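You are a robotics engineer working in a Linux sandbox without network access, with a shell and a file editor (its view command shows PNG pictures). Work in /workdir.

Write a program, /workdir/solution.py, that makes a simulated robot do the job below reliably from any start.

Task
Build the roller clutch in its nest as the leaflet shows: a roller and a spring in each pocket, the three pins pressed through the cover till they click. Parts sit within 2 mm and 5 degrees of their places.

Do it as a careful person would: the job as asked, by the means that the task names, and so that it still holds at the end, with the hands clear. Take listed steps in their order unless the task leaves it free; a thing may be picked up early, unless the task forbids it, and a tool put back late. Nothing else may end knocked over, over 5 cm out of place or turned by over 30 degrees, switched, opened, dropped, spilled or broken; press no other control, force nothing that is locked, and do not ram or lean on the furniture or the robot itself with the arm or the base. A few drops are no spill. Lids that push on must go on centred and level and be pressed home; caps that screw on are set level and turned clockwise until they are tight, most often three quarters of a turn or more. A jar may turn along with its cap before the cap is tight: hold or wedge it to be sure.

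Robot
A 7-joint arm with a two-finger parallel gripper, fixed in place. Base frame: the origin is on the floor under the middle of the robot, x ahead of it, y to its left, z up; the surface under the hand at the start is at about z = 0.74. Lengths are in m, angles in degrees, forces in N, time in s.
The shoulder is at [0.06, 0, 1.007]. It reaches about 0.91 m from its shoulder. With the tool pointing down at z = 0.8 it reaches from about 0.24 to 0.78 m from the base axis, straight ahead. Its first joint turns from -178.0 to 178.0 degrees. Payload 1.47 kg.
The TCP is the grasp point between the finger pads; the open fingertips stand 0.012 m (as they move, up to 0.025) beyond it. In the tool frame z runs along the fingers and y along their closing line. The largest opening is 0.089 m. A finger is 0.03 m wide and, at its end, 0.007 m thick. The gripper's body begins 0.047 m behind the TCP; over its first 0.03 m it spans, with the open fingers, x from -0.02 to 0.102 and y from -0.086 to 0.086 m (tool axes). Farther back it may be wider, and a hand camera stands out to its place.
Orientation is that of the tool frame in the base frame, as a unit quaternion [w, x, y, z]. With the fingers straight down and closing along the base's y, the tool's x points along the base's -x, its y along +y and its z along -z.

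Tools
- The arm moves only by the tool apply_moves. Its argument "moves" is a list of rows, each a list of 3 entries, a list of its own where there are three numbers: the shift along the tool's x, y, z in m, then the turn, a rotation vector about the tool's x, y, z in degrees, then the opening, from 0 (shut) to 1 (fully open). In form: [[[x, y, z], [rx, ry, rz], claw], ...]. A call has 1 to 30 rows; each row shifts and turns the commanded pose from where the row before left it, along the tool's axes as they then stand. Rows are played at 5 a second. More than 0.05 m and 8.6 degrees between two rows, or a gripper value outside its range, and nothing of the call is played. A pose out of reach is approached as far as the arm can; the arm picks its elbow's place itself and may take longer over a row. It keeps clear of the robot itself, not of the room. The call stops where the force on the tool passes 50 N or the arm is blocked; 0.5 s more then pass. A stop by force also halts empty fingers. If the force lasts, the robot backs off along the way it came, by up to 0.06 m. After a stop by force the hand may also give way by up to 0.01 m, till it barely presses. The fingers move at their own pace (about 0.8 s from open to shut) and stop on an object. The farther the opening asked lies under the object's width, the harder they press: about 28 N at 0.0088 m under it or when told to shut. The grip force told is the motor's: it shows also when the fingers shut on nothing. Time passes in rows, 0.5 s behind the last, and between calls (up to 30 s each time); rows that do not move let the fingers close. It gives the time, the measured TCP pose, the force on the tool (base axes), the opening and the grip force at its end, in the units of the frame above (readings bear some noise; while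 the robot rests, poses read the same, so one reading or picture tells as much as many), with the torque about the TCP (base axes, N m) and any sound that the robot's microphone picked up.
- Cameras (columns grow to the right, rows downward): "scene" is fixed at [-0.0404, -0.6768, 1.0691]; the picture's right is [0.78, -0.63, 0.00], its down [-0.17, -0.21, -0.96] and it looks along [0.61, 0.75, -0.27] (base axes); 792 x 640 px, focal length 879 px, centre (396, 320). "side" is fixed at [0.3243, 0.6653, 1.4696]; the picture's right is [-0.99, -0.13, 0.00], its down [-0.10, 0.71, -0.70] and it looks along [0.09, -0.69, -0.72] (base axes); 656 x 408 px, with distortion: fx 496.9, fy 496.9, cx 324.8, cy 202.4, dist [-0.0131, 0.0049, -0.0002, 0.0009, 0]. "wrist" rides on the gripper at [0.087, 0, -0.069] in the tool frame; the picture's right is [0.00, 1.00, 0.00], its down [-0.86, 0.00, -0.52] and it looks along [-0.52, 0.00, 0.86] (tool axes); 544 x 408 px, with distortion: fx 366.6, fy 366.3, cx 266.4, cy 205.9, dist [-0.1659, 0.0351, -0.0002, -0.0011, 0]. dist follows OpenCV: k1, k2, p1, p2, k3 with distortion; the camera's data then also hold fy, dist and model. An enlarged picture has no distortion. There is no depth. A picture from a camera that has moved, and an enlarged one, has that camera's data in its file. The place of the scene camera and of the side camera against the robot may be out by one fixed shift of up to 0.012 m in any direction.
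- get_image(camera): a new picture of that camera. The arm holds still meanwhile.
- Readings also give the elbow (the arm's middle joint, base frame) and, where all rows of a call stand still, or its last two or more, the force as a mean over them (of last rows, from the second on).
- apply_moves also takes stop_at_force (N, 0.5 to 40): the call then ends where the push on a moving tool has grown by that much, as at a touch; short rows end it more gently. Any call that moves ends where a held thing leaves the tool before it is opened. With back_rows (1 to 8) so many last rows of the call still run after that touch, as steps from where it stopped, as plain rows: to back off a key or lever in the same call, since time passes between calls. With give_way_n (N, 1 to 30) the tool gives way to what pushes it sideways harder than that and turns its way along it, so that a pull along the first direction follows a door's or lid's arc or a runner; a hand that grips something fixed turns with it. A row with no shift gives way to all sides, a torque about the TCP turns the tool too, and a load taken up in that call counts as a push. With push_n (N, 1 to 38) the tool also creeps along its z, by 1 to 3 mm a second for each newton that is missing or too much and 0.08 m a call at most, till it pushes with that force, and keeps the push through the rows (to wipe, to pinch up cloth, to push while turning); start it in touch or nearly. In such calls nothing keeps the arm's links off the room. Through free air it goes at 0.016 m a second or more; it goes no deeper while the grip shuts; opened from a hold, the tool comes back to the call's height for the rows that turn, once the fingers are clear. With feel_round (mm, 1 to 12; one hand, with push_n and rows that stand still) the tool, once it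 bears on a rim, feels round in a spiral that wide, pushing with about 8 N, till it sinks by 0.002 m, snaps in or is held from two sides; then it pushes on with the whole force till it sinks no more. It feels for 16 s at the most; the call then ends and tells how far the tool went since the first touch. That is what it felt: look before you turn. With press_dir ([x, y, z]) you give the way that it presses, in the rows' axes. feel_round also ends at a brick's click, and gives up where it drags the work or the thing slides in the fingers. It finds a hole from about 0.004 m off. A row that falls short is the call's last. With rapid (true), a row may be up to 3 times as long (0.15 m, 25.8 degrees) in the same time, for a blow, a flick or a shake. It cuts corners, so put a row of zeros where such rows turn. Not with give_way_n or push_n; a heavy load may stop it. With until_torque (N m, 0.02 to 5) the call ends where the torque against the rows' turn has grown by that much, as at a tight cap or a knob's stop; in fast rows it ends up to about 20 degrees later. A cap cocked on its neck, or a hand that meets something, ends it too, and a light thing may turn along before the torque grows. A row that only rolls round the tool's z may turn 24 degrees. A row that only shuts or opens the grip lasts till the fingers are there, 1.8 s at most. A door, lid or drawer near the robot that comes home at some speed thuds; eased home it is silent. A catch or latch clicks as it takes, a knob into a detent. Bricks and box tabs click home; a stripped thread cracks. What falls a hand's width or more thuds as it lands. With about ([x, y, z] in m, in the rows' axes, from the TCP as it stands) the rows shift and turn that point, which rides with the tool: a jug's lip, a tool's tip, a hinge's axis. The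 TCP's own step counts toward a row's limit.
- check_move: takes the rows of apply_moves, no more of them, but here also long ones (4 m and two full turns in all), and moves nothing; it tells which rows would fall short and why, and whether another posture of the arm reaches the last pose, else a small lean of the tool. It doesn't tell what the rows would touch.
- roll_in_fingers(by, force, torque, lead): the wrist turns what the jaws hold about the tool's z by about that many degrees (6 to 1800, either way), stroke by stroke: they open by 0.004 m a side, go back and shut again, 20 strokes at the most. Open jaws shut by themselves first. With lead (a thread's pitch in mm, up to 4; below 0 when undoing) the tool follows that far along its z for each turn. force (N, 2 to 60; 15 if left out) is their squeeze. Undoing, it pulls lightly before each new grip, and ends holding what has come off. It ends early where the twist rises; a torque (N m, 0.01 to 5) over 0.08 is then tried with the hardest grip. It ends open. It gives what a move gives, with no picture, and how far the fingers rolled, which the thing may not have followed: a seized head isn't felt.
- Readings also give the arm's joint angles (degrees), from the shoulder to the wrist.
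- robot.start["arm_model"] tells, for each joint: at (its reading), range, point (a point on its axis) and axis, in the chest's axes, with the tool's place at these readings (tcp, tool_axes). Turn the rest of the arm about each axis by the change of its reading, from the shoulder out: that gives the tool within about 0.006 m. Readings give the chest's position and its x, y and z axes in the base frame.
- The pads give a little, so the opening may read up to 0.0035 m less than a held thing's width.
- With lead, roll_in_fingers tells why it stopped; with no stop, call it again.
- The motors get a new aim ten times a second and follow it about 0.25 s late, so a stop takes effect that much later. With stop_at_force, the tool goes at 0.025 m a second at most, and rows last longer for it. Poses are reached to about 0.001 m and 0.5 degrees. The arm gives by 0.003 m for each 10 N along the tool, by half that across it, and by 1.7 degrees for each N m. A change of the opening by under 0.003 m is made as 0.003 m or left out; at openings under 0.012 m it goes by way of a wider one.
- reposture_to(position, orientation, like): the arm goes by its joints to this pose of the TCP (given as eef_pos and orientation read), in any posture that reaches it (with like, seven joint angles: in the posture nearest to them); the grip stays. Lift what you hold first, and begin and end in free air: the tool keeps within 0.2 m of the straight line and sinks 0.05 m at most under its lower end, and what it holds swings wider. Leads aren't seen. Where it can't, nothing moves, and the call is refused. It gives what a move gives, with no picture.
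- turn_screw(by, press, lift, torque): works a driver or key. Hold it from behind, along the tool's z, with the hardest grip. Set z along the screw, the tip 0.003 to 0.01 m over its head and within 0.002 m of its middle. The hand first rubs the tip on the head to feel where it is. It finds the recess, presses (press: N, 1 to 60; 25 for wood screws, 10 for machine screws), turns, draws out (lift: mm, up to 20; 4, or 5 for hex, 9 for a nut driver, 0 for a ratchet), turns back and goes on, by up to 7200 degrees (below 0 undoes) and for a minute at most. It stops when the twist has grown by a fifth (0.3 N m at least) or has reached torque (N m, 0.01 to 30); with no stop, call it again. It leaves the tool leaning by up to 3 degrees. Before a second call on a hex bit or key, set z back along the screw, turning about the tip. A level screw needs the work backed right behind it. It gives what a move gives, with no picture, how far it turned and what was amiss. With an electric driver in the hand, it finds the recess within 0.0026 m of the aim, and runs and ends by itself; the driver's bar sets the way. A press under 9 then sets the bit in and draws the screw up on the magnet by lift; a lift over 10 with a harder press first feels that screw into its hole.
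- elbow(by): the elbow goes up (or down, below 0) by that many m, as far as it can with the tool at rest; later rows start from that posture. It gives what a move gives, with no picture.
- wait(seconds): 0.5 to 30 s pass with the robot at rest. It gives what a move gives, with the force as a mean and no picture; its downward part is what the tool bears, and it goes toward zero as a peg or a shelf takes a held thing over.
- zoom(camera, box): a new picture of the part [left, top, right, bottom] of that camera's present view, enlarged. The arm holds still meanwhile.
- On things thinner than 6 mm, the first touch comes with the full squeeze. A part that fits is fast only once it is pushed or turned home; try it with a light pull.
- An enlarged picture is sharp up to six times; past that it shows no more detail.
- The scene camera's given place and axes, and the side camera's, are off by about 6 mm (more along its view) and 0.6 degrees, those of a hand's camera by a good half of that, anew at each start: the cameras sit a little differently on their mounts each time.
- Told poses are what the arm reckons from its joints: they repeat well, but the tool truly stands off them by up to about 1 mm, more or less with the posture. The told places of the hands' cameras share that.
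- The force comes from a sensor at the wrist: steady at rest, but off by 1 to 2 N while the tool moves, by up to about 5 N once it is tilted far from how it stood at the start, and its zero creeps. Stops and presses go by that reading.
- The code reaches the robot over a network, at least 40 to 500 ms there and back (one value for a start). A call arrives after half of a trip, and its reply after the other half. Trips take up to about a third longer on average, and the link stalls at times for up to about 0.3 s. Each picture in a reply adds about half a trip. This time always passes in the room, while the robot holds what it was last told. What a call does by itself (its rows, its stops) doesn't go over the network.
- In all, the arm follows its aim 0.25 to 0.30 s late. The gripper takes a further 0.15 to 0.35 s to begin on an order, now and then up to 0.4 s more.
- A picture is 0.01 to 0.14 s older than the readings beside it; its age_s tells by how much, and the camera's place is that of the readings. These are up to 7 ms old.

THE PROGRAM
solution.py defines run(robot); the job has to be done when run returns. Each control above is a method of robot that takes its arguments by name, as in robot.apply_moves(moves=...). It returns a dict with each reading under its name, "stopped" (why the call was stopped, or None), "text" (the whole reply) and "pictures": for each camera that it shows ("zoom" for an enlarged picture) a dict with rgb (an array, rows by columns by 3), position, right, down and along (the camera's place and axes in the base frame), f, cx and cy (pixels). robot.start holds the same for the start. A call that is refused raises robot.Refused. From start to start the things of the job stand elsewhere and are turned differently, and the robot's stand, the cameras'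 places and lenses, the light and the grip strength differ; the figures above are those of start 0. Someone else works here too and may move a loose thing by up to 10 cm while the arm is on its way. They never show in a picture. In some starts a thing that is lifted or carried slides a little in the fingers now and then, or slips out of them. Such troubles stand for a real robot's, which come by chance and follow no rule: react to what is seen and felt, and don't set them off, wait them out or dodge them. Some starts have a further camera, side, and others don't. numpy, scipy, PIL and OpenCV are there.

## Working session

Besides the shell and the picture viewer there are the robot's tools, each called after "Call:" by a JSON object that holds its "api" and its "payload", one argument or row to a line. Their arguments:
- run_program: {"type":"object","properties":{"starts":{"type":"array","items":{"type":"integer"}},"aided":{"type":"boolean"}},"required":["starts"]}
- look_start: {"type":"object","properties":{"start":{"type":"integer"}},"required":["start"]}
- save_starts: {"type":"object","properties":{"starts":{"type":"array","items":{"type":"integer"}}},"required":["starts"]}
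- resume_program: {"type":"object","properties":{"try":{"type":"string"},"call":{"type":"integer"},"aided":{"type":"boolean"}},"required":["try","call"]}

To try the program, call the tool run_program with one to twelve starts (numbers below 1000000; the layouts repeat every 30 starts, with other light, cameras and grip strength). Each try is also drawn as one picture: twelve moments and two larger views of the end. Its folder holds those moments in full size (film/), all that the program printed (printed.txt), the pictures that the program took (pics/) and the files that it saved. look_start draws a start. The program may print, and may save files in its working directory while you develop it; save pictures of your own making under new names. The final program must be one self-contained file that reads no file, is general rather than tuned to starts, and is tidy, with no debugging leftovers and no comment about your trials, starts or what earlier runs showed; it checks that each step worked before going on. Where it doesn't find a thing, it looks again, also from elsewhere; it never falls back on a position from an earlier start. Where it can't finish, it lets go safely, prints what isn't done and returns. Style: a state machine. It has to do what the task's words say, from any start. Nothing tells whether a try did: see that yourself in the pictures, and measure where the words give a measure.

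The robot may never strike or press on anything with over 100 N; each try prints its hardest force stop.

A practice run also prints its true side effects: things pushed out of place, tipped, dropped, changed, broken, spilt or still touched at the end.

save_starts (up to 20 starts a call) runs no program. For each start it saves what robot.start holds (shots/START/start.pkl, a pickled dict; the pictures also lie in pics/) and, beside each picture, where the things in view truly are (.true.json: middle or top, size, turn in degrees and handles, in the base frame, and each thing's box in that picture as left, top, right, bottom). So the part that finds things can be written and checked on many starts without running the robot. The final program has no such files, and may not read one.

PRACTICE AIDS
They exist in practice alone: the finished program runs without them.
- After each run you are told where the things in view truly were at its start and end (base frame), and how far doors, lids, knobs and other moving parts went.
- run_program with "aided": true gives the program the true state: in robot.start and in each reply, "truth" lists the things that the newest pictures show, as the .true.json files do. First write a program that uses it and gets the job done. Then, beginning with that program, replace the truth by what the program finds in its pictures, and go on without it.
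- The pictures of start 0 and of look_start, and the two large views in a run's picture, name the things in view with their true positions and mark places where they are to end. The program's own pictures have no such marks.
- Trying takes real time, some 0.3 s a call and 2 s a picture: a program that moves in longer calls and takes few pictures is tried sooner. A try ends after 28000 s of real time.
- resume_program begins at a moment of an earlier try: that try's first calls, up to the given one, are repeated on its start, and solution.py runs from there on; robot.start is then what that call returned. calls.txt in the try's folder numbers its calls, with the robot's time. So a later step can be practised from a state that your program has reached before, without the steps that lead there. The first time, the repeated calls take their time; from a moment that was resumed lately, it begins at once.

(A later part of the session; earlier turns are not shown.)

View /workdir/pics/b.png

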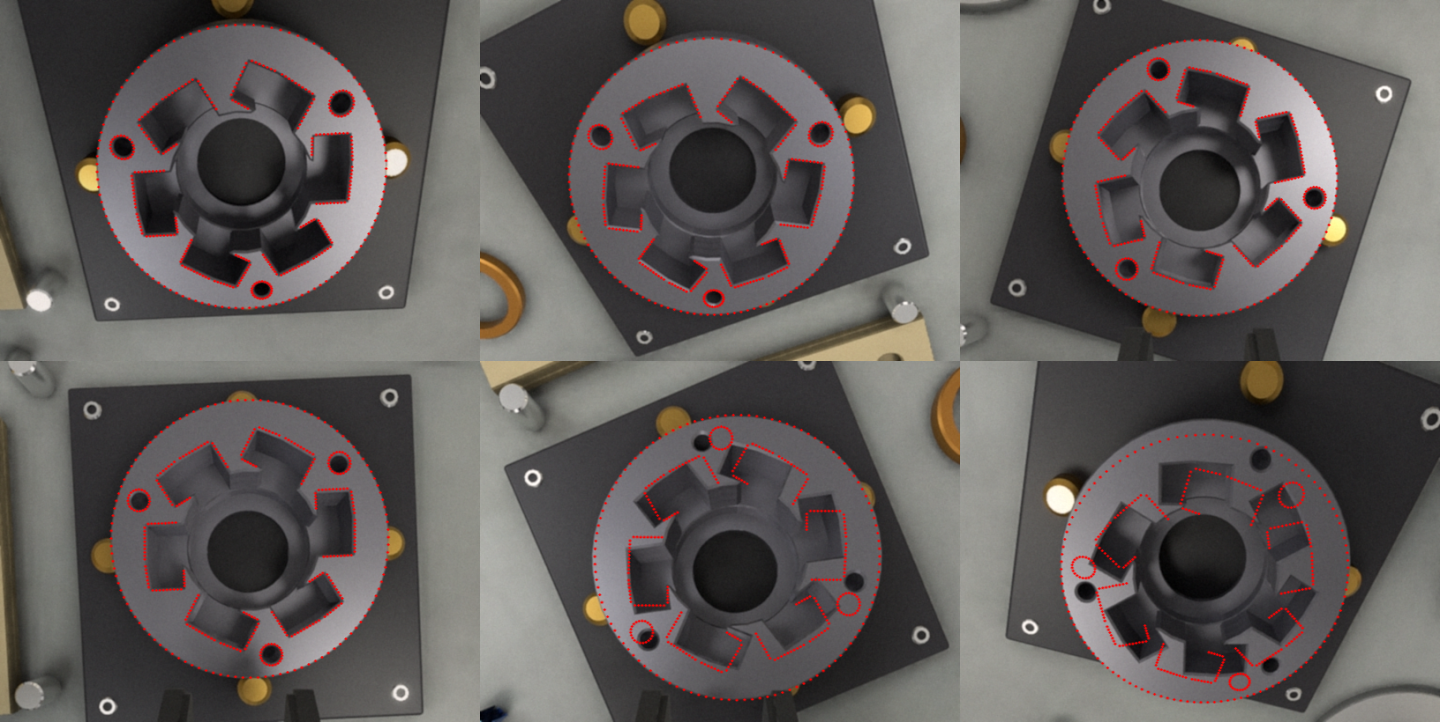

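Call:
{"api": "run_program", "payload": {
  "starts": [1,18,14,16,17,11,12,6,15,19],
  "aided": true
}}

```text
start 1: the program ran to its end; ended at 864 s after 567 calls; force stops 0; side effects: none; picture: runs/018_start1/film.png
truly, at the start (base frame, m): clutch roller middle [0.406, 0.254, 0.749], turned 108.0 degrees; accordion spring middle [0.475, 0.301, 0.749], turned -85.0 degrees; clutch roller middle [0.7, 0.258, 0.746], turned 41.0 degrees; accordion spring middle [0.438, 0.454, 0.749], turned 30.0 degrees; clutch roller middle [0.616, 0.015, 0.749], turned 126.0 degrees; accordion spring middle [0.776, 0.285, 0.749], turned 45.0 degrees; clutch roller middle [0.446, 0.223, 0.749], turned 169.0 degrees; accordion spring middle [0.65, 0.17, 0.749], turned -12.0 degrees; clutch roller middle [0.477, 0.222, 0.749], turned -18.0 degrees; accordion spring middle [0.457, 0.405, 0.749], turned -127.0 degrees; clutch roller middle [0.349, 0.249, 0.749], turned -166.0 degrees; accordion spring middle [0.408, 0.308, 0.749], turned 148.0 degrees; bronze thrust ring middle [0.684, 0.294, 0.744], turned -168.0 degrees; inner race middle [0.459, -0.007, 0.757], turned 65.0 degrees; clutch cover middle [0.4, 0.107, 0.748], turned -28.0 degrees; locking pin middle [0.621, -0.075, 0.752], turned -145.0 degrees
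truly, at the end (base frame, m): clutch roller middle [0.406, 0.254, 0.749], turned 108.0 degrees; accordion spring middle [0.475, 0.301, 0.749], turned -85.0 degrees; clutch roller middle [0.7, 0.258, 0.746], turned 41.0 degrees; accordion spring middle [0.438, 0.454, 0.749], turned 30.0 degrees; clutch roller middle [0.616, 0.015, 0.749], turned 126.0 degrees; accordion spring middle [0.776, 0.285, 0.749], turned 45.0 degrees; clutch roller middle [0.446, 0.223, 0.749], turned 169.0 degrees; accordion spring middle [0.65, 0.17, 0.749], turned -12.0 degrees; clutch roller middle [0.477, 0.222, 0.749], turned -18.0 degrees; accordion spring middle [0.457, 0.405, 0.749], turned -127.0 degrees; clutch roller middle [0.349, 0.249, 0.749], turned -166.0 degrees; accordion spring middle [0.408, 0.308, 0.749], turned 148.0 degrees; bronze thrust ring middle [0.568, 0.12, 0.76], turned 72.0 degrees; inner race middle [0.591, -0.154, 0.764], turned -77.0 degrees; clutch cover middle [0.4, 0.107, 0.748], turned -28.0 degrees; locking pin middle [0.621, -0.075, 0.752], turned -145.0 degrees
carry: the part slipped out of the fingers
approach: the race cannot be grasped where it is
No race can be found and fetched.
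Not done: race, roller, roller, roller, roller, roller, roller, spring, spring, spring, spring, spring, spring, cover, pin, pin, pin

start 18: the program ran to its end; ended at 993 s after 645 calls; force stops 0; side effects: none; picture: runs/018_start18/film.png
truly, at the start (base frame, m): clutch roller middle [0.687, 0.336, 0.749], turned -114.0 degrees; accordion spring middle [0.404, 0.388, 0.749], turned 116.0 degrees; clutch roller middle [0.365, 0.22, 0.749], turned -5.0 degrees; accordion spring middle [0.463, 0.162, 0.749], turned -140.0 degrees; clutch roller middle [0.452, 0.071, 0.749], turned -28.0 degrees; accordion spring middle [0.438, 0.252, 0.749], turned -120.0 degrees; clutch roller middle [0.389, 0.126, 0.749], turned 66.0 degrees; accordion spring middle [0.46, 0.116, 0.749], turned -39.0 degrees; clutch roller middle [0.718, 0.199, 0.749], turned 41.0 degrees; accordion spring middle [0.419, 0.321, 0.749], turned 60.0 degrees; clutch roller middle [0.674, -0.074, 0.749], turned 59.0 degrees; accordion spring middle [0.666, 0.216, 0.749], turned -158.0 degrees; bronze thrust ring middle [0.357, -0.051, 0.744], turned 110.0 degrees; inner race middle [0.512, -0.045, 0.757], turned 80.0 degrees; clutch cover middle [0.667, -0.168, 0.748], turned 150.0 degrees; locking pin middle [0.725, 0.016, 0.752], turned -172.0 degrees
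truly, at the end (base frame, m): clutch roller middle [0.542, 0.054, 0.773], turned -108.0 degrees; accordion spring middle [0.579, 0.039, 0.773], turned 89.0 degrees; clutch roller middle [0.594, 0.055, 0.773], turned -68.0 degrees; accordion spring middle [0.6, 0.064, 0.773], turned 151.0 degrees; clutch roller middle [0.542, 0.085, 0.773], turned -71.0 degrees; accordion spring middle [0.558, 0.101, 0.773], turned 94.0 degrees; clutch roller middle [0.569, 0.099, 0.773], turned -49.0 degrees; accordion spring middle [0.547, 0.045, 0.773], turned 30.0 degrees; clutch roller middle [0.595, 0.085, 0.773], turned 7.0 degrees; accordion spring middle [0.536, 0.076, 0.773], turned -27.0 degrees; clutch roller middle [0.569, 0.039, 0.773], turned 158.0 degrees; accordion spring middle [0.59, 0.094, 0.773], turned 28.0 degrees; bronze thrust ring middle [0.568, 0.07, 0.76], turned 135.0 degrees; inner race middle [0.569, 0.07, 0.781], turned 97.0 degrees; clutch cover middle [0.568, 0.07, 0.793], turned 150.0 degrees; locking pin middle [0.594, 0.037, 0.786], turned 66.0 degrees
pick: the fingers met something on their way down to the ring
carry: the part slipped out of the fingers
The clutch is built.

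start 14: the program ran to its end; ended at 777 s after 511 calls; force stops 0; side effects: none; picture: runs/018_start14/film.png
truly, at the start (base frame, m): clutch roller middle [0.747, 0.329, 0.749], turned -80.0 degrees; accordion spring middle [0.342, 0.229, 0.749], turned 38.0 degrees; clutch roller middle [0.553, 0.5, 0.749], turned 52.0 degrees; accordion spring middle [0.68, 0.093, 0.749], turned -115.0 degrees; clutch roller middle [0.426, 0.184, 0.749], turned -119.0 degrees; accordion spring middle [0.67, 0.327, 0.749], turned -55.0 degrees; clutch roller middle [0.482, 0.529, 0.749], turned 170.0 degrees; accordion spring middle [0.649, 0.198, 0.749], turned -103.0 degrees; clutch roller middle [0.391, 0.193, 0.749], turned 18.0 degrees; accordion spring middle [0.714, 0.233, 0.749], turned 34.0 degrees; clutch roller middle [0.66, 0.237, 0.749], turned -66.0 degrees; accordion spring middle [0.714, 0.341, 0.749], turned -54.0 degrees; bronze thrust ring middle [0.421, 0.079, 0.744], turned -13.0 degrees; inner race middle [0.446, -0.174, 0.757], turned 40.0 degrees; clutch cover middle [0.609, -0.017, 0.748], turned -55.0 degrees; locking pin middle [0.432, -0.031, 0.752], turned -137.0 degrees
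truly, at the end (base frame, m): clutch roller middle [0.542, 0.185, 0.773], turned -178.0 degrees; accordion spring middle [0.558, 0.2, 0.773], turned 89.0 degrees; clutch roller middle [0.568, 0.199, 0.773], turned -133.0 degrees; accordion spring middle [0.578, 0.14, 0.773], turned -89.0 degrees; clutch roller middle [0.594, 0.155, 0.773], turned -176.0 degrees; accordion spring middle [0.536, 0.176, 0.773], turned -30.0 degrees; clutch roller middle [0.594, 0.185, 0.773], turned -171.0 degrees; clutch roller middle [0.568, 0.14, 0.773], turned 76.0 degrees; accordion spring middle [0.547, 0.146, 0.773], turned -149.0 degrees; accordion spring middle [0.6, 0.164, 0.773], turned -30.0 degrees; bronze thrust ring middle [0.568, 0.17, 0.76], turned -4.0 degrees; inner race middle [0.569, 0.17, 0.781], turned 79.0 degrees; clutch cover middle [0.569, 0.17, 0.793], turned -90.0 degrees; locking pin middle [0.584, 0.209, 0.787], turned -70.0 degrees; locking pin middle [0.526, 0.164, 0.788], turned 52.0 degrees; locking pin middle [0.594, 0.137, 0.787], turned -133.0 degrees
The clutch is built.

start 16: the program ran to its end; ended at 868 s after 499 calls; force stops 0; side effects: none; picture: runs/018_start16/film.png
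truly, at the start (base frame, m): clutch roller middle [0.4, 0.105, 0.749], turned 33.0 degrees; accordion spring middle [0.666, 0.284, 0.749], turned -76.0 degrees; clutch roller middle [0.39, 0.195, 0.749], turned -111.0 degrees; accordion spring middle [0.551, 0.402, 0.749], turned -167.0 degrees; clutch roller middle [0.363, 0.238, 0.749], turned -134.0 degrees; accordion spring middle [0.46, 0.225, 0.749], turned 179.0 degrees; clutch roller middle [0.716, 0.282, 0.749], turned -143.0 degrees; accordion spring middle [0.425, 0.069, 0.749], turned -48.0 degrees; clutch roller middle [0.438, 0.333, 0.749], turned 175.0 degrees; accordion spring middle [0.474, 0.179, 0.749], turned -67.0 degrees; clutch roller middle [0.667, 0.249, 0.749], turned -136.0 degrees; accordion spring middle [0.546, -0.041, 0.749], turned 35.0 degrees; bronze thrust ring middle [0.706, 0.154, 0.744], turned -43.0 degrees; inner race middle [0.731, 0.044, 0.757], turned 42.0 degrees; clutch cover middle [0.432, -0.353, 0.748], turned 141.0 degrees; locking pin middle [0.478, -0.072, 0.752], turned -166.0 degrees
truly, at the end (base frame, m): clutch roller middle [0.568, 0.1, 0.773], turned -70.0 degrees; accordion spring middle [0.547, 0.045, 0.773], turned -150.0 degrees; clutch roller middle [0.542, 0.053, 0.773], turned -108.0 degrees; accordion spring middle [0.557, 0.101, 0.773], turned 90.0 degrees; clutch roller middle [0.594, 0.054, 0.773], turned 150.0 degrees; accordion spring middle [0.579, 0.039, 0.773], turned -90.0 degrees; clutch roller middle [0.594, 0.084, 0.773], turned -150.0 degrees; accordion spring middle [0.59, 0.094, 0.773], turned 35.0 degrees; clutch roller middle [0.568, 0.039, 0.773], turned -130.0 degrees; accordion spring middle [0.599, 0.063, 0.773], turned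 -30.0 degrees; clutch roller middle [0.542, 0.084, 0.773], turned 110.0 degrees; accordion spring middle [0.536, 0.075, 0.773], turned -30.0 degrees; bronze thrust ring middle [0.568, 0.07, 0.76], turned -86.0 degrees; inner race middle [0.568, 0.069, 0.781], turned -21.0 degrees; clutch cover middle [0.568, 0.069, 0.793], turned 150.0 degrees; locking pin middle [0.526, 0.064, 0.787], turned -148.0 degrees
The clutch is built.

start 17: the program ran to its end; ended at 1388 s after 933 calls; force stops 0; side effects: none; picture: runs/018_start17/film.png
truly, at the start (base frame, m): clutch roller middle [0.511, 0.065, 0.749], turned -65.0 degrees; accordion spring middle [0.696, 0.158, 0.749], turned 42.0 degrees; clutch roller middle [0.676, 0.26, 0.749], turned 116.0 degrees; accordion spring middle [0.703, 0.078, 0.749], turned -52.0 degrees; clutch roller middle [0.749, 0.041, 0.749], turned -122.0 degrees; accordion spring middle [0.489, 0.286, 0.749], turned 157.0 degrees; clutch roller middle [0.338, 0.154, 0.749], turned -66.0 degrees; accordion spring middle [0.738, 0.138, 0.749], turned 65.0 degrees; clutch roller middle [0.65, 0.06, 0.749], turned 109.0 degrees; accordion spring middle [0.437, 0.109, 0.749], turned -4.0 degrees; clutch roller middle [0.466, 0.094, 0.749], turned -171.0 degrees; accordion spring middle [0.439, -0.055, 0.749], turned 28.0 degrees; bronze thrust ring middle [0.701, -0.016, 0.744], turned 79.0 degrees; inner race middle [0.376, -0.066, 0.757], turned -51.0 degrees; clutch cover middle [0.704, -0.128, 0.748], turned 16.0 degrees; locking pin middle [0.519, -0.164, 0.752], turned -156.0 degrees
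truly, at the end (base frame, m): clutch roller middle [0.542, -0.015, 0.773], turned -110.0 degrees; accordion spring middle [0.58, -0.06, 0.773], turned 90.0 degrees; clutch roller middle [0.569, -0.06, 0.773], turned -167.0 degrees; accordion spring middle [0.589, -0.004, 0.773], turned -149.0 degrees; clutch roller middle [0.542, -0.045, 0.773], turned -168.0 degrees; accordion spring middle [0.557, 0.001, 0.773], turned -88.0 degrees; clutch roller middle [0.568, 0.001, 0.773], turned 170.0 degrees; accordion spring middle [0.537, -0.024, 0.773], turned -33.0 degrees; clutch roller middle [0.595, -0.044, 0.773], turned 71.0 degrees; accordion spring middle [0.549, -0.055, 0.773], turned 31.0 degrees; clutch roller middle [0.594, -0.014, 0.773], turned -147.0 degrees; accordion spring middle [0.601, -0.035, 0.773], turned -29.0 degrees; bronze thrust ring middle [0.569, -0.03, 0.76], turned 125.0 degrees; inner race middle [0.569, -0.03, 0.781], turned 26.0 degrees; clutch cover middle [0.569, -0.03, 0.793], turned 31.0 degrees; locking pin middle [0.596, -0.062, 0.787], turned 173.0 degrees
pick: the fingers closed to 0.0 mm, not on the race
press: the top of the spring is 7.7 mm off its height
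approach: the spring is not where it was seen
pick: the fingers closed to 0.0 mm, not on the spring
press: the top of the spring is 10.2 mm off its height
The clutch is built.

start 11: the program ran to its end; ended at 895 s after 565 calls; force stops 0; side effects: none; picture: runs/018_start11/film.png
truly, at the start (base frame, m): clutch roller middle [0.423, 0.498, 0.749], turned 97.0 degrees; accordion spring middle [0.461, 0.288, 0.749], turned 133.0 degrees; clutch roller middle [0.695, 0.316, 0.749], turned 103.0 degrees; accordion spring middle [0.682, 0.202, 0.749], turned -179.0 degrees; clutch roller middle [0.532, 0.043, 0.749], turned -109.0 degrees; accordion spring middle [0.375, 0.392, 0.749], turned -118.0 degrees; clutch roller middle [0.557, 0.106, 0.749], turned -87.0 degrees; accordion spring middle [0.442, 0.366, 0.749], turned 66.0 degrees; clutch roller middle [0.681, 0.398, 0.749], turned 59.0 degrees; accordion spring middle [0.706, 0.478, 0.749], turned -109.0 degrees; clutch roller middle [0.43, 0.305, 0.749], turned 81.0 degrees; accordion spring middle [0.697, 0.246, 0.749], turned 142.0 degrees; bronze thrust ring middle [0.422, 0.221, 0.744], turned -129.0 degrees; inner race middle [0.703, -0.119, 0.757], turned -104.0 degrees; clutch cover middle [0.674, 0.054, 0.748], turned 119.0 degrees; locking pin middle [0.605, 0.14, 0.752], turned 16.0 degrees
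truly, at the end (base frame, m): clutch roller middle [0.569, 0.189, 0.773], turned 131.0 degrees; accordion spring middle [0.536, 0.225, 0.773], turned 153.0 degrees; clutch roller middle [0.595, 0.205, 0.773], turned 48.0 degrees; accordion spring middle [0.547, 0.195, 0.773], turned -148.0 degrees; clutch roller middle [0.542, 0.235, 0.773], turned -151.0 degrees; accordion spring middle [0.6, 0.214, 0.773], turned 150.0 degrees; clutch roller middle [0.542, 0.205, 0.773], turned -70.0 degrees; accordion spring middle [0.579, 0.189, 0.773], turned 90.0 degrees; clutch roller middle [0.594, 0.235, 0.773], turned 50.0 degrees; accordion spring middle [0.557, 0.25, 0.773], turned -90.0 degrees; clutch roller middle [0.568, 0.25, 0.773], turned 129.0 degrees; accordion spring middle [0.589, 0.245, 0.773], turned 30.0 degrees; bronze thrust ring middle [0.568, 0.22, 0.76], turned -135.0 degrees; inner race middle [0.568, 0.22, 0.781], turned -73.0 degrees; clutch cover middle [0.568, 0.22, 0.793], turned 150.0 degrees; locking pin middle [0.594, 0.187, 0.786], turned -170.0 degrees
pick: the fingers closed to 0.0 mm, not on the cover
The clutch is built.

start 12: the program ran to its end; ended at 846 s after 608 calls; force stops 0; side effects: none; picture: runs/018_start12/film.png
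truly, at the start (base frame, m): clutch roller middle [0.399, 0.467, 0.749], turned -155.0 degrees; accordion spring middle [0.596, 0.304, 0.749], turned -99.0 degrees; clutch roller middle [0.607, 0.556, 0.749], turned -153.0 degrees; accordion spring middle [0.736, 0.405, 0.749], turned 128.0 degrees; clutch roller middle [0.717, 0.183, 0.749], turned -89.0 degrees; accordion spring middle [0.668, 0.412, 0.749], turned -96.0 degrees; clutch roller middle [0.723, 0.149, 0.749], turned -127.0 degrees; accordion spring middle [0.731, 0.3, 0.749], turned -162.0 degrees; clutch roller middle [0.702, 0.333, 0.749], turned -57.0 degrees; accordion spring middle [0.434, 0.272, 0.749], turned 68.0 degrees; clutch roller middle [0.666, 0.367, 0.749], turned 169.0 degrees; accordion spring middle [0.45, 0.232, 0.749], turned 145.0 degrees; bronze thrust ring middle [0.39, 0.036, 0.744], turned -178.0 degrees; inner race middle [0.441, -0.221, 0.757], turned -171.0 degrees; clutch cover middle [0.663, -0.008, 0.748], turned -156.0 degrees; locking pin middle [0.537, 0.005, 0.752], turned -36.0 degrees
truly, at the end (base frame, m): clutch roller middle [0.569, 0.189, 0.773], turned -109.0 degrees; clutch roller middle [0.594, 0.235, 0.773], turned 108.0 degrees; accordion spring middle [0.6, 0.213, 0.773], turned -30.0 degrees; clutch roller middle [0.594, 0.205, 0.773], turned 170.0 degrees; accordion spring middle [0.558, 0.25, 0.773], turned -90.0 degrees; clutch roller middle [0.569, 0.25, 0.773], turned 50.0 degrees; accordion spring middle [0.547, 0.195, 0.773], turned -150.0 degrees; clutch roller middle [0.542, 0.205, 0.773], turned -33.0 degrees; accordion spring middle [0.536, 0.225, 0.773], turned -27.0 degrees; clutch roller middle [0.542, 0.235, 0.773], turned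 110.0 degrees; accordion spring middle [0.579, 0.189, 0.773], turned -90.0 degrees; bronze thrust ring middle [0.568, 0.22, 0.76], turned -169.0 degrees; inner race middle [0.569, 0.22, 0.781], turned -118.0 degrees; clutch cover middle [0.569, 0.22, 0.793], turned -90.0 degrees; locking pin middle [0.527, 0.214, 0.787], turned -28.0 degrees; locking pin middle [0.594, 0.187, 0.786], turned -11.0 degrees
set_down: the part slipped out of the fingers
The clutch is built.

start 6: the program ran to its end; ended at 930 s after 519 calls; force stops 0; side effects: none; picture: runs/018_start6/film.png
truly, at the start (base frame, m): clutch roller middle [0.359, 0.336, 0.749], turned -66.0 degrees; accordion spring middle [0.601, 0.43, 0.749], turned 131.0 degrees; clutch roller middle [0.572, 0.212, 0.749], turned -107.0 degrees; accordion spring middle [0.419, 0.468, 0.749], turned -128.0 degrees; clutch roller middle [0.401, 0.297, 0.749], turned 143.0 degrees; accordion spring middle [0.707, 0.14, 0.749], turned 63.0 degrees; clutch roller middle [0.503, 0.45, 0.749], turned 107.0 degrees; accordion spring middle [0.427, -0.003, 0.749], turned -19.0 degrees; clutch roller middle [0.438, 0.221, 0.749], turned -159.0 degrees; accordion spring middle [0.735, 0.173, 0.749], turned 116.0 degrees; clutch roller middle [0.452, 0.281, 0.749], turned -66.0 degrees; accordion spring middle [0.643, 0.036, 0.749], turned -10.0 degrees; bronze thrust ring middle [0.71, 0.073, 0.744], turned -152.0 degrees; inner race middle [0.435, -0.102, 0.757], turned 65.0 degrees; clutch cover middle [0.624, -0.063, 0.748], turned -143.0 degrees; locking pin middle [0.513, -0.333, 0.752], turned 47.0 degrees
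truly, at the end (base frame, m): clutch roller middle [0.568, 0.089, 0.773], turned -31.0 degrees; accordion spring middle [0.6, 0.114, 0.773], turned 151.0 degrees; clutch roller middle [0.542, 0.135, 0.773], turned -94.0 degrees; accordion spring middle [0.558, 0.15, 0.773], turned -90.0 degrees; clutch roller middle [0.594, 0.105, 0.773], turned 69.0 degrees; accordion spring middle [0.536, 0.126, 0.773], turned -30.0 degrees; clutch roller middle [0.569, 0.15, 0.773], turned -86.0 degrees; accordion spring middle [0.579, 0.089, 0.773], turned 95.0 degrees; clutch roller middle [0.542, 0.104, 0.773], turned -157.0 degrees; accordion spring middle [0.589, 0.145, 0.773], turned 30.0 degrees; clutch roller middle [0.595, 0.135, 0.773], turned -70.0 degrees; accordion spring middle [0.547, 0.095, 0.773], turned 30.0 degrees; bronze thrust ring middle [0.568, 0.12, 0.76], turned -15.0 degrees; inner race middle [0.568, 0.12, 0.781], turned 97.0 degrees; clutch cover middle [0.568, 0.12, 0.793], turned -90.0 degrees; locking pin middle [0.594, 0.087, 0.786], turned 36.0 degrees
pick: the fingers closed to 0.0 mm, not on the ring
The clutch is built.

start 15: the program ran to its end; ended at 788 s after 534 calls; force stops 0; side effects: none; picture: runs/018_start15/film.png
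truly, at the start (base frame, m): clutch roller middle [0.45, 0.267, 0.749], turned -81.0 degrees; accordion spring middle [0.401, 0.083, 0.749], turned 12.0 degrees; clutch roller middle [0.46, -0.04, 0.749], turned 104.0 degrees; accordion spring middle [0.67, 0.15, 0.749], turned 92.0 degrees; clutch roller middle [0.689, 0.309, 0.749], turned -158.0 degrees; accordion spring middle [0.703, 0.227, 0.749], turned -2.0 degrees; clutch roller middle [0.515, 0.402, 0.749], turned 67.0 degrees; accordion spring middle [0.563, -0.043, 0.749], turned -158.0 degrees; clutch roller middle [0.709, 0.02, 0.749], turned -47.0 degrees; accordion spring middle [0.725, 0.087, 0.749], turned -41.0 degrees; clutch roller middle [0.737, 0.167, 0.749], turned 17.0 degrees; accordion spring middle [0.458, 0.07, 0.749], turned -139.0 degrees; bronze thrust ring middle [0.532, -0.106, 0.744], turned -91.0 degrees; inner race middle [0.444, -0.225, 0.757], turned 39.0 degrees; clutch cover middle [0.681, -0.076, 0.748], turned 5.0 degrees; locking pin middle [0.659, -0.322, 0.752], turned -103.0 degrees
truly, at the end (base frame, m): clutch roller middle [0.542, 0.055, 0.773], turned -82.0 degrees; accordion spring middle [0.536, 0.076, 0.773], turned -24.0 degrees; clutch roller middle [0.595, 0.085, 0.773], turned -171.0 degrees; accordion spring middle [0.6, 0.065, 0.773], turned -30.0 degrees; clutch roller middle [0.569, 0.04, 0.773], turned -95.0 degrees; accordion spring middle [0.557, 0.101, 0.773], turned -82.0 degrees; clutch roller middle [0.542, 0.086, 0.773], turned -49.0 degrees; accordion spring middle [0.589, 0.094, 0.773], turned -148.0 degrees; clutch roller middle [0.595, 0.056, 0.773], turned -151.0 degrees; accordion spring middle [0.547, 0.046, 0.773], turned -147.0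 degrees; clutch roller middle [0.568, 0.101, 0.773], turned 10.0 degrees; accordion spring middle [0.579, 0.04, 0.773], turned -92.0 degrees; bronze thrust ring middle [0.568, 0.07, 0.76], turned -69.0 degrees; inner race middle [0.569, 0.07, 0.781], turned 76.0 degrees; clutch cover middle [0.568, 0.07, 0.793], turned 30.0 degrees; locking pin middle [0.584, 0.109, 0.787], turned -5.0 degrees
pick: the fingers closed to 0.0 mm, not on the cover
The clutch is built.

start 19: the program ran to its end; ended at 918 s after 562 calls; force stops 0; side effects: none; picture: runs/018_start19/film.png
truly, at the start (base frame, m): clutch roller middle [0.607, -0.125, 0.749], turned 174.0 degrees; accordion spring middle [0.714, 0.33, 0.749], turned 143.0 degrees; clutch roller middle [0.787, 0.234, 0.749], turned -40.0 degrees; accordion spring middle [0.76, 0.201, 0.749], turned 37.0 degrees; clutch roller middle [0.694, -0.099, 0.749], turned -57.0 degrees; accordion spring middle [0.758, -0.08, 0.749], turned 1.0 degrees; clutch roller middle [0.559, 0.126, 0.749], turned 157.0 degrees; accordion spring middle [0.801, 0.139, 0.749], turned -86.0 degrees; clutch roller middle [0.521, -0.044, 0.749], turned -7.0 degrees; accordion spring middle [0.567, 0.04, 0.749], turned 23.0 degrees; clutch roller middle [0.73, -0.118, 0.749], turned -67.0 degrees; accordion spring middle [0.549, 0.228, 0.749], turned -89.0 degrees; bronze thrust ring middle [0.534, -0.177, 0.744], turned 120.0 degrees; inner race middle [0.502, 0.042, 0.757], turned -9.0 degrees; clutch cover middle [0.574, -0.356, 0.748], turned -114.0 degrees; locking pin middle [0.63, -0.252, 0.752], turned 142.0 degrees
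truly, at the end (base frame, m): clutch roller middle [0.642, 0.004, 0.773], turned -151.0 degrees; accordion spring middle [0.657, 0.051, 0.773], turned 96.0 degrees; clutch roller middle [0.668, 0.05, 0.773], turned 130.0 degrees; accordion spring middle [0.689, 0.044, 0.773], turned 30.0 degrees; clutch roller middle [0.694, 0.005, 0.773], turned -75.0 degrees; accordion spring middle [0.636, 0.026, 0.773], turned -27.0 degrees; clutch roller middle [0.695, 0.034, 0.773], turned 173.0 degrees; accordion spring middle [0.679, -0.011, 0.773], turned -91.0 degrees; clutch roller middle [0.642, 0.035, 0.773], turned -31.0 degrees; accordion spring middle [0.647, -0.005, 0.773], turned 30.0 degrees; clutch roller middle [0.669, -0.011, 0.773], turned 28.0 degrees; accordion spring middle [0.7, 0.014, 0.773], turned 152.0 degrees; bronze thrust ring middle [0.668, 0.019, 0.76], turned 144.0 degrees; inner race middle [0.669, 0.02, 0.781], turned -17.0 degrees; clutch cover middle [0.669, 0.02, 0.793], turned -90.0 degrees; locking pin middle [0.684, 0.059, 0.787], turned -131.0 degrees
The clutch is built.
```

```bash
cd /workdir; python3 dev/sum.py 018 | cut -c1-900
```

```text
== 018_start1 cpu 436 MB 330 done 1 clock 863.7
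  [slid ring0#78 x-2.3 z0.0 r-1 s0.49 true[-1.3 0.6 -0.6] t0] 
  !race1#98 carry the part slipped [MISSED race [ 591 -154 24 ] r275 y-77 0 t90] [unseen race1#158] 
  !race1#158 approach the race cannot be grasped where it is [MISSED race [ 591 -154 24 ] r276 y-77 0 t90] [unseen race1#221] [MISSED race [ 591 -154 24 ] r276 y-77 0 t90] x4 [unseen race1#445] [MISSED race [ 591 -154 24 ] r276 y-77 0 t90] [unseen race1#506] [MISSED race [ 591 -154 24 ] r276 y-77 0 t90] 
  t | yaw | snaps 0
== 018_start11 cpu 78 MB 311 done 18 clock 894.8
  [unwind] [shift roller6 p10] [shift roller7 p10] [shift spring8 p40] [unwind] 
  !cover14#376 pick the fingers closed to 0.0 mm, not on the cover [erect pin17 p-9] 
  t -0.3 -0.4 -0.4 0.6 1. 0.4 | yaw -0.1(-0) 0.9(3) 1.1(2) -0.9(-0) 0.2(-0) 0.5(-0) -0.1(-37) | snaps 3
== 018_start12 cpu 68 MB 317 done 18 clock 845.9
  [shift roller3 p30] 
  !roller3#150 set_down the part slipped [stray roller [539.1 229.7 42.1] y61 t83 s0.30] [shift roller4 p10] [shift roller7 p0] [erect roller7 p63] [shift spring8 p10] [shift spring10 p20] [spring10 0.,0. slant] [shift spring12 p20] 
  t -0.4 0. 1.6 1.1 -0.1 -0.1 | yaw 0.2(0) 2.9(3) 0.1(0) -0.3(0) -0.0(0) 0.2(0) -0.5(-38) | snaps 3
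== 018_start14 cpu 47 MB 322 done 18 clock 777.2
  [shift roller3 p20] [shift roller7 p0] [shift spring10 p20] [shift spring12 p10] [shift pin16 p20] 
  t 0.6 -0.1 -0.1 -0.5 0.2 0.2 | yaw -1.1(-0) 0.1(1) 1.2(2) 0.9(2) -0.0(1) -0.3(1) -0.8(-37) | snaps 3
== 018_start15 cpu 89 MB 328 done 18 clock 788.1
  [spring8 0.,0. slant] [shift spring10 p20] 
  !cover14#355 pick the fingers closed to 0.0 mm, not on the cover 
  t 1.4 -0. -0.2 0.6 1. -0.1 | yaw 5.6(8) 4.0(6) 2.6(3) -1.1(-2) 0.1(0) 0.8(2) -0.1(-37) | snaps 3
== 018_start16 cpu 53 MB 323 done 18 clock 868.1
  [shift roller7 p10] [shift spring8 p0] [spring11 0.,0. slant] 
  t 0.3 0.8 0.9 2. -0.5 -0.5 | yaw 0.1(-0) -0.8(-0) 0.5(-0) -0.1(-0) 0.3(-0) 3.4(5) -0.7(-38) | snaps 3
== 018_start17 cpu 226 MB 331 done 18 clock 1387.6
  
  !race1#99 pick the fingers closed to 0.0 mm, not on the race [shift race1 p20] [unseen race1#174] [spring12 0.,0. slant] [spring12 PROUD 7.7] 
  !spring12#407 press the top of the spring is 7.7 mm off its height [stray spring [600. -35. 48.7] y145 t79 s0.44] [unseen spring12#481] 
  !spring12#481 approach the spring is not where it was seen [stray spring [600.7 -34.6 47.3] y147 t73 s0.52] [shift spring12 p0] 
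  !spring12#563 pick the fingers closed to 0.0 mm, not on the spring [stray spring [600.2 -35. 48.5] y150 t84 s0.60] [spring12 0.,0. slant] [spring12 PROUD 10.2] 
  !spring12#661 press the top of the spring is 10.2 mm off its height [stray spring [539.9 -20.2 48.1] y151 t86 s0.34] [shift spring13 p0] x2 [erect spring13 p63] [shift pin15 p10] 
  t -0.3 0.1 -0.5 -0.6 9.4 0.2 | yaw -0.3(1) -2.4(-4) -0.1(-0) -1.0(-1) -1.1(-0) -0.1(-0) -0.1(-39) | snaps 3
== 018_start18 cpu 106 MB 323 done 18 clock 992.6
  
  !ring0#75 pick the fingers met something on their way down to the ring [shift roller4 p10] [unwind] 
  !spring10#344 carry the part slipped [stray spring [536.2 75. 52.5] y151 t0 s0.31] [shift spring13 p0] [erect spring13 p63] 
  t -0.5 0.2 0.7 0.6 0.3 -0.5 | yaw 2.3(4) 1.4(3) 0.4(-0) -0.7(-1) 1.2(2) -2.5(-2) 0.0(-39) | snaps 3
== 018_start19 cpu 75 MB 323 done 18 clock 917.5
  [shift roller2 p20] [shift spring8 p10] [shift spring11 p20] [shift spring13 p20] [unseen pin17#468] 
  t 0. 0.1 0.7 0.8 0.4 -0.4 | yaw 4.8(6) 1.4(3) 0.3(0) -0.9(-1) 1.7(2) 0.1(0) -0.7(-38) | snaps 3
== 018_start6 cpu 72 MB 321 done 18 clock 929.9
  [MISSED spring [643 36 9 ] r112 y-10 0 t0] 
  !ring0#74 pick the fingers closed to 0.0 mm, not on the ring 
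  t -0.1 0.1 0.4 0.9 0. -0.6 | yaw -0.9(0) -0.9(0) -1.6(0) 3.1(5) -0.5(1) -0.9(0) 0.7(-38) | snaps 3
```

```bash
cd /workdir && ls && wc -l src/*.py dev/*.py && cat build.sh
```

```text
__pycache__
build.sh
dev
mont.py
pics
runs
shots
solution.py
src
src_v1
src_v2
src_v3
src_v4
start0
summ.py
summ2.py
    95 src/a_head.py
   108 src/b_shapes.py
   174 src/c_vision.py
   211 src/d_arm.py
   164 src/e_find.py
   203 src/f_map.py
   205 src/g_plan.py
   537 src/h_job.py
    48 dev/base.py
  1697 dev/core.py
   132 dev/dbg.py
    30 dev/e1.py
    13 dev/e10.py
    14 dev/e11.py
    43 dev/e2.py
    44 dev/e3.py
    34 dev/e4.py
    33 dev/e5.py
    24 dev/e6.py
    17 dev/e7.py
     6 dev/e8.py
    10 dev/e9.py
     4 dev/ed.py
    38 dev/fit0.py
    32 dev/lib.py
    13 dev/lint.py
    14 dev/m1.py
    14 dev/miss.py
    15 dev/mont.py
    30 dev/ortho.py
   154 dev/p1.py
     9 dev/s1.py
     7 dev/show.py
    35 dev/sum.py
    19 dev/t1.py
    25 dev/t10.py
    38 dev/t11.py
    16 dev/t12.py
    53 dev/t2.py
    42 dev/t3.py
    19 dev/t4.py
    34 dev/t5.py
    16 dev/t6.py
    18 dev/t7.py
    42 dev/t8.py
    27 dev/t9.py
     9 dev/view.py
  4565 total
#!/bin/sh
# build.sh final | build.sh ["drop=0.02,drops=3"]
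cd /workdir; cat src/[a-h]_*.py > dev/core.py
if [ "$1" = final ]; then cp dev/core.py solution.py; else cat dev/core.py dev/dbg.py | sed "s/^#CFG/_CFG.update($1)/" > solution.py; fi
python3 -m py_compile solution.py
```

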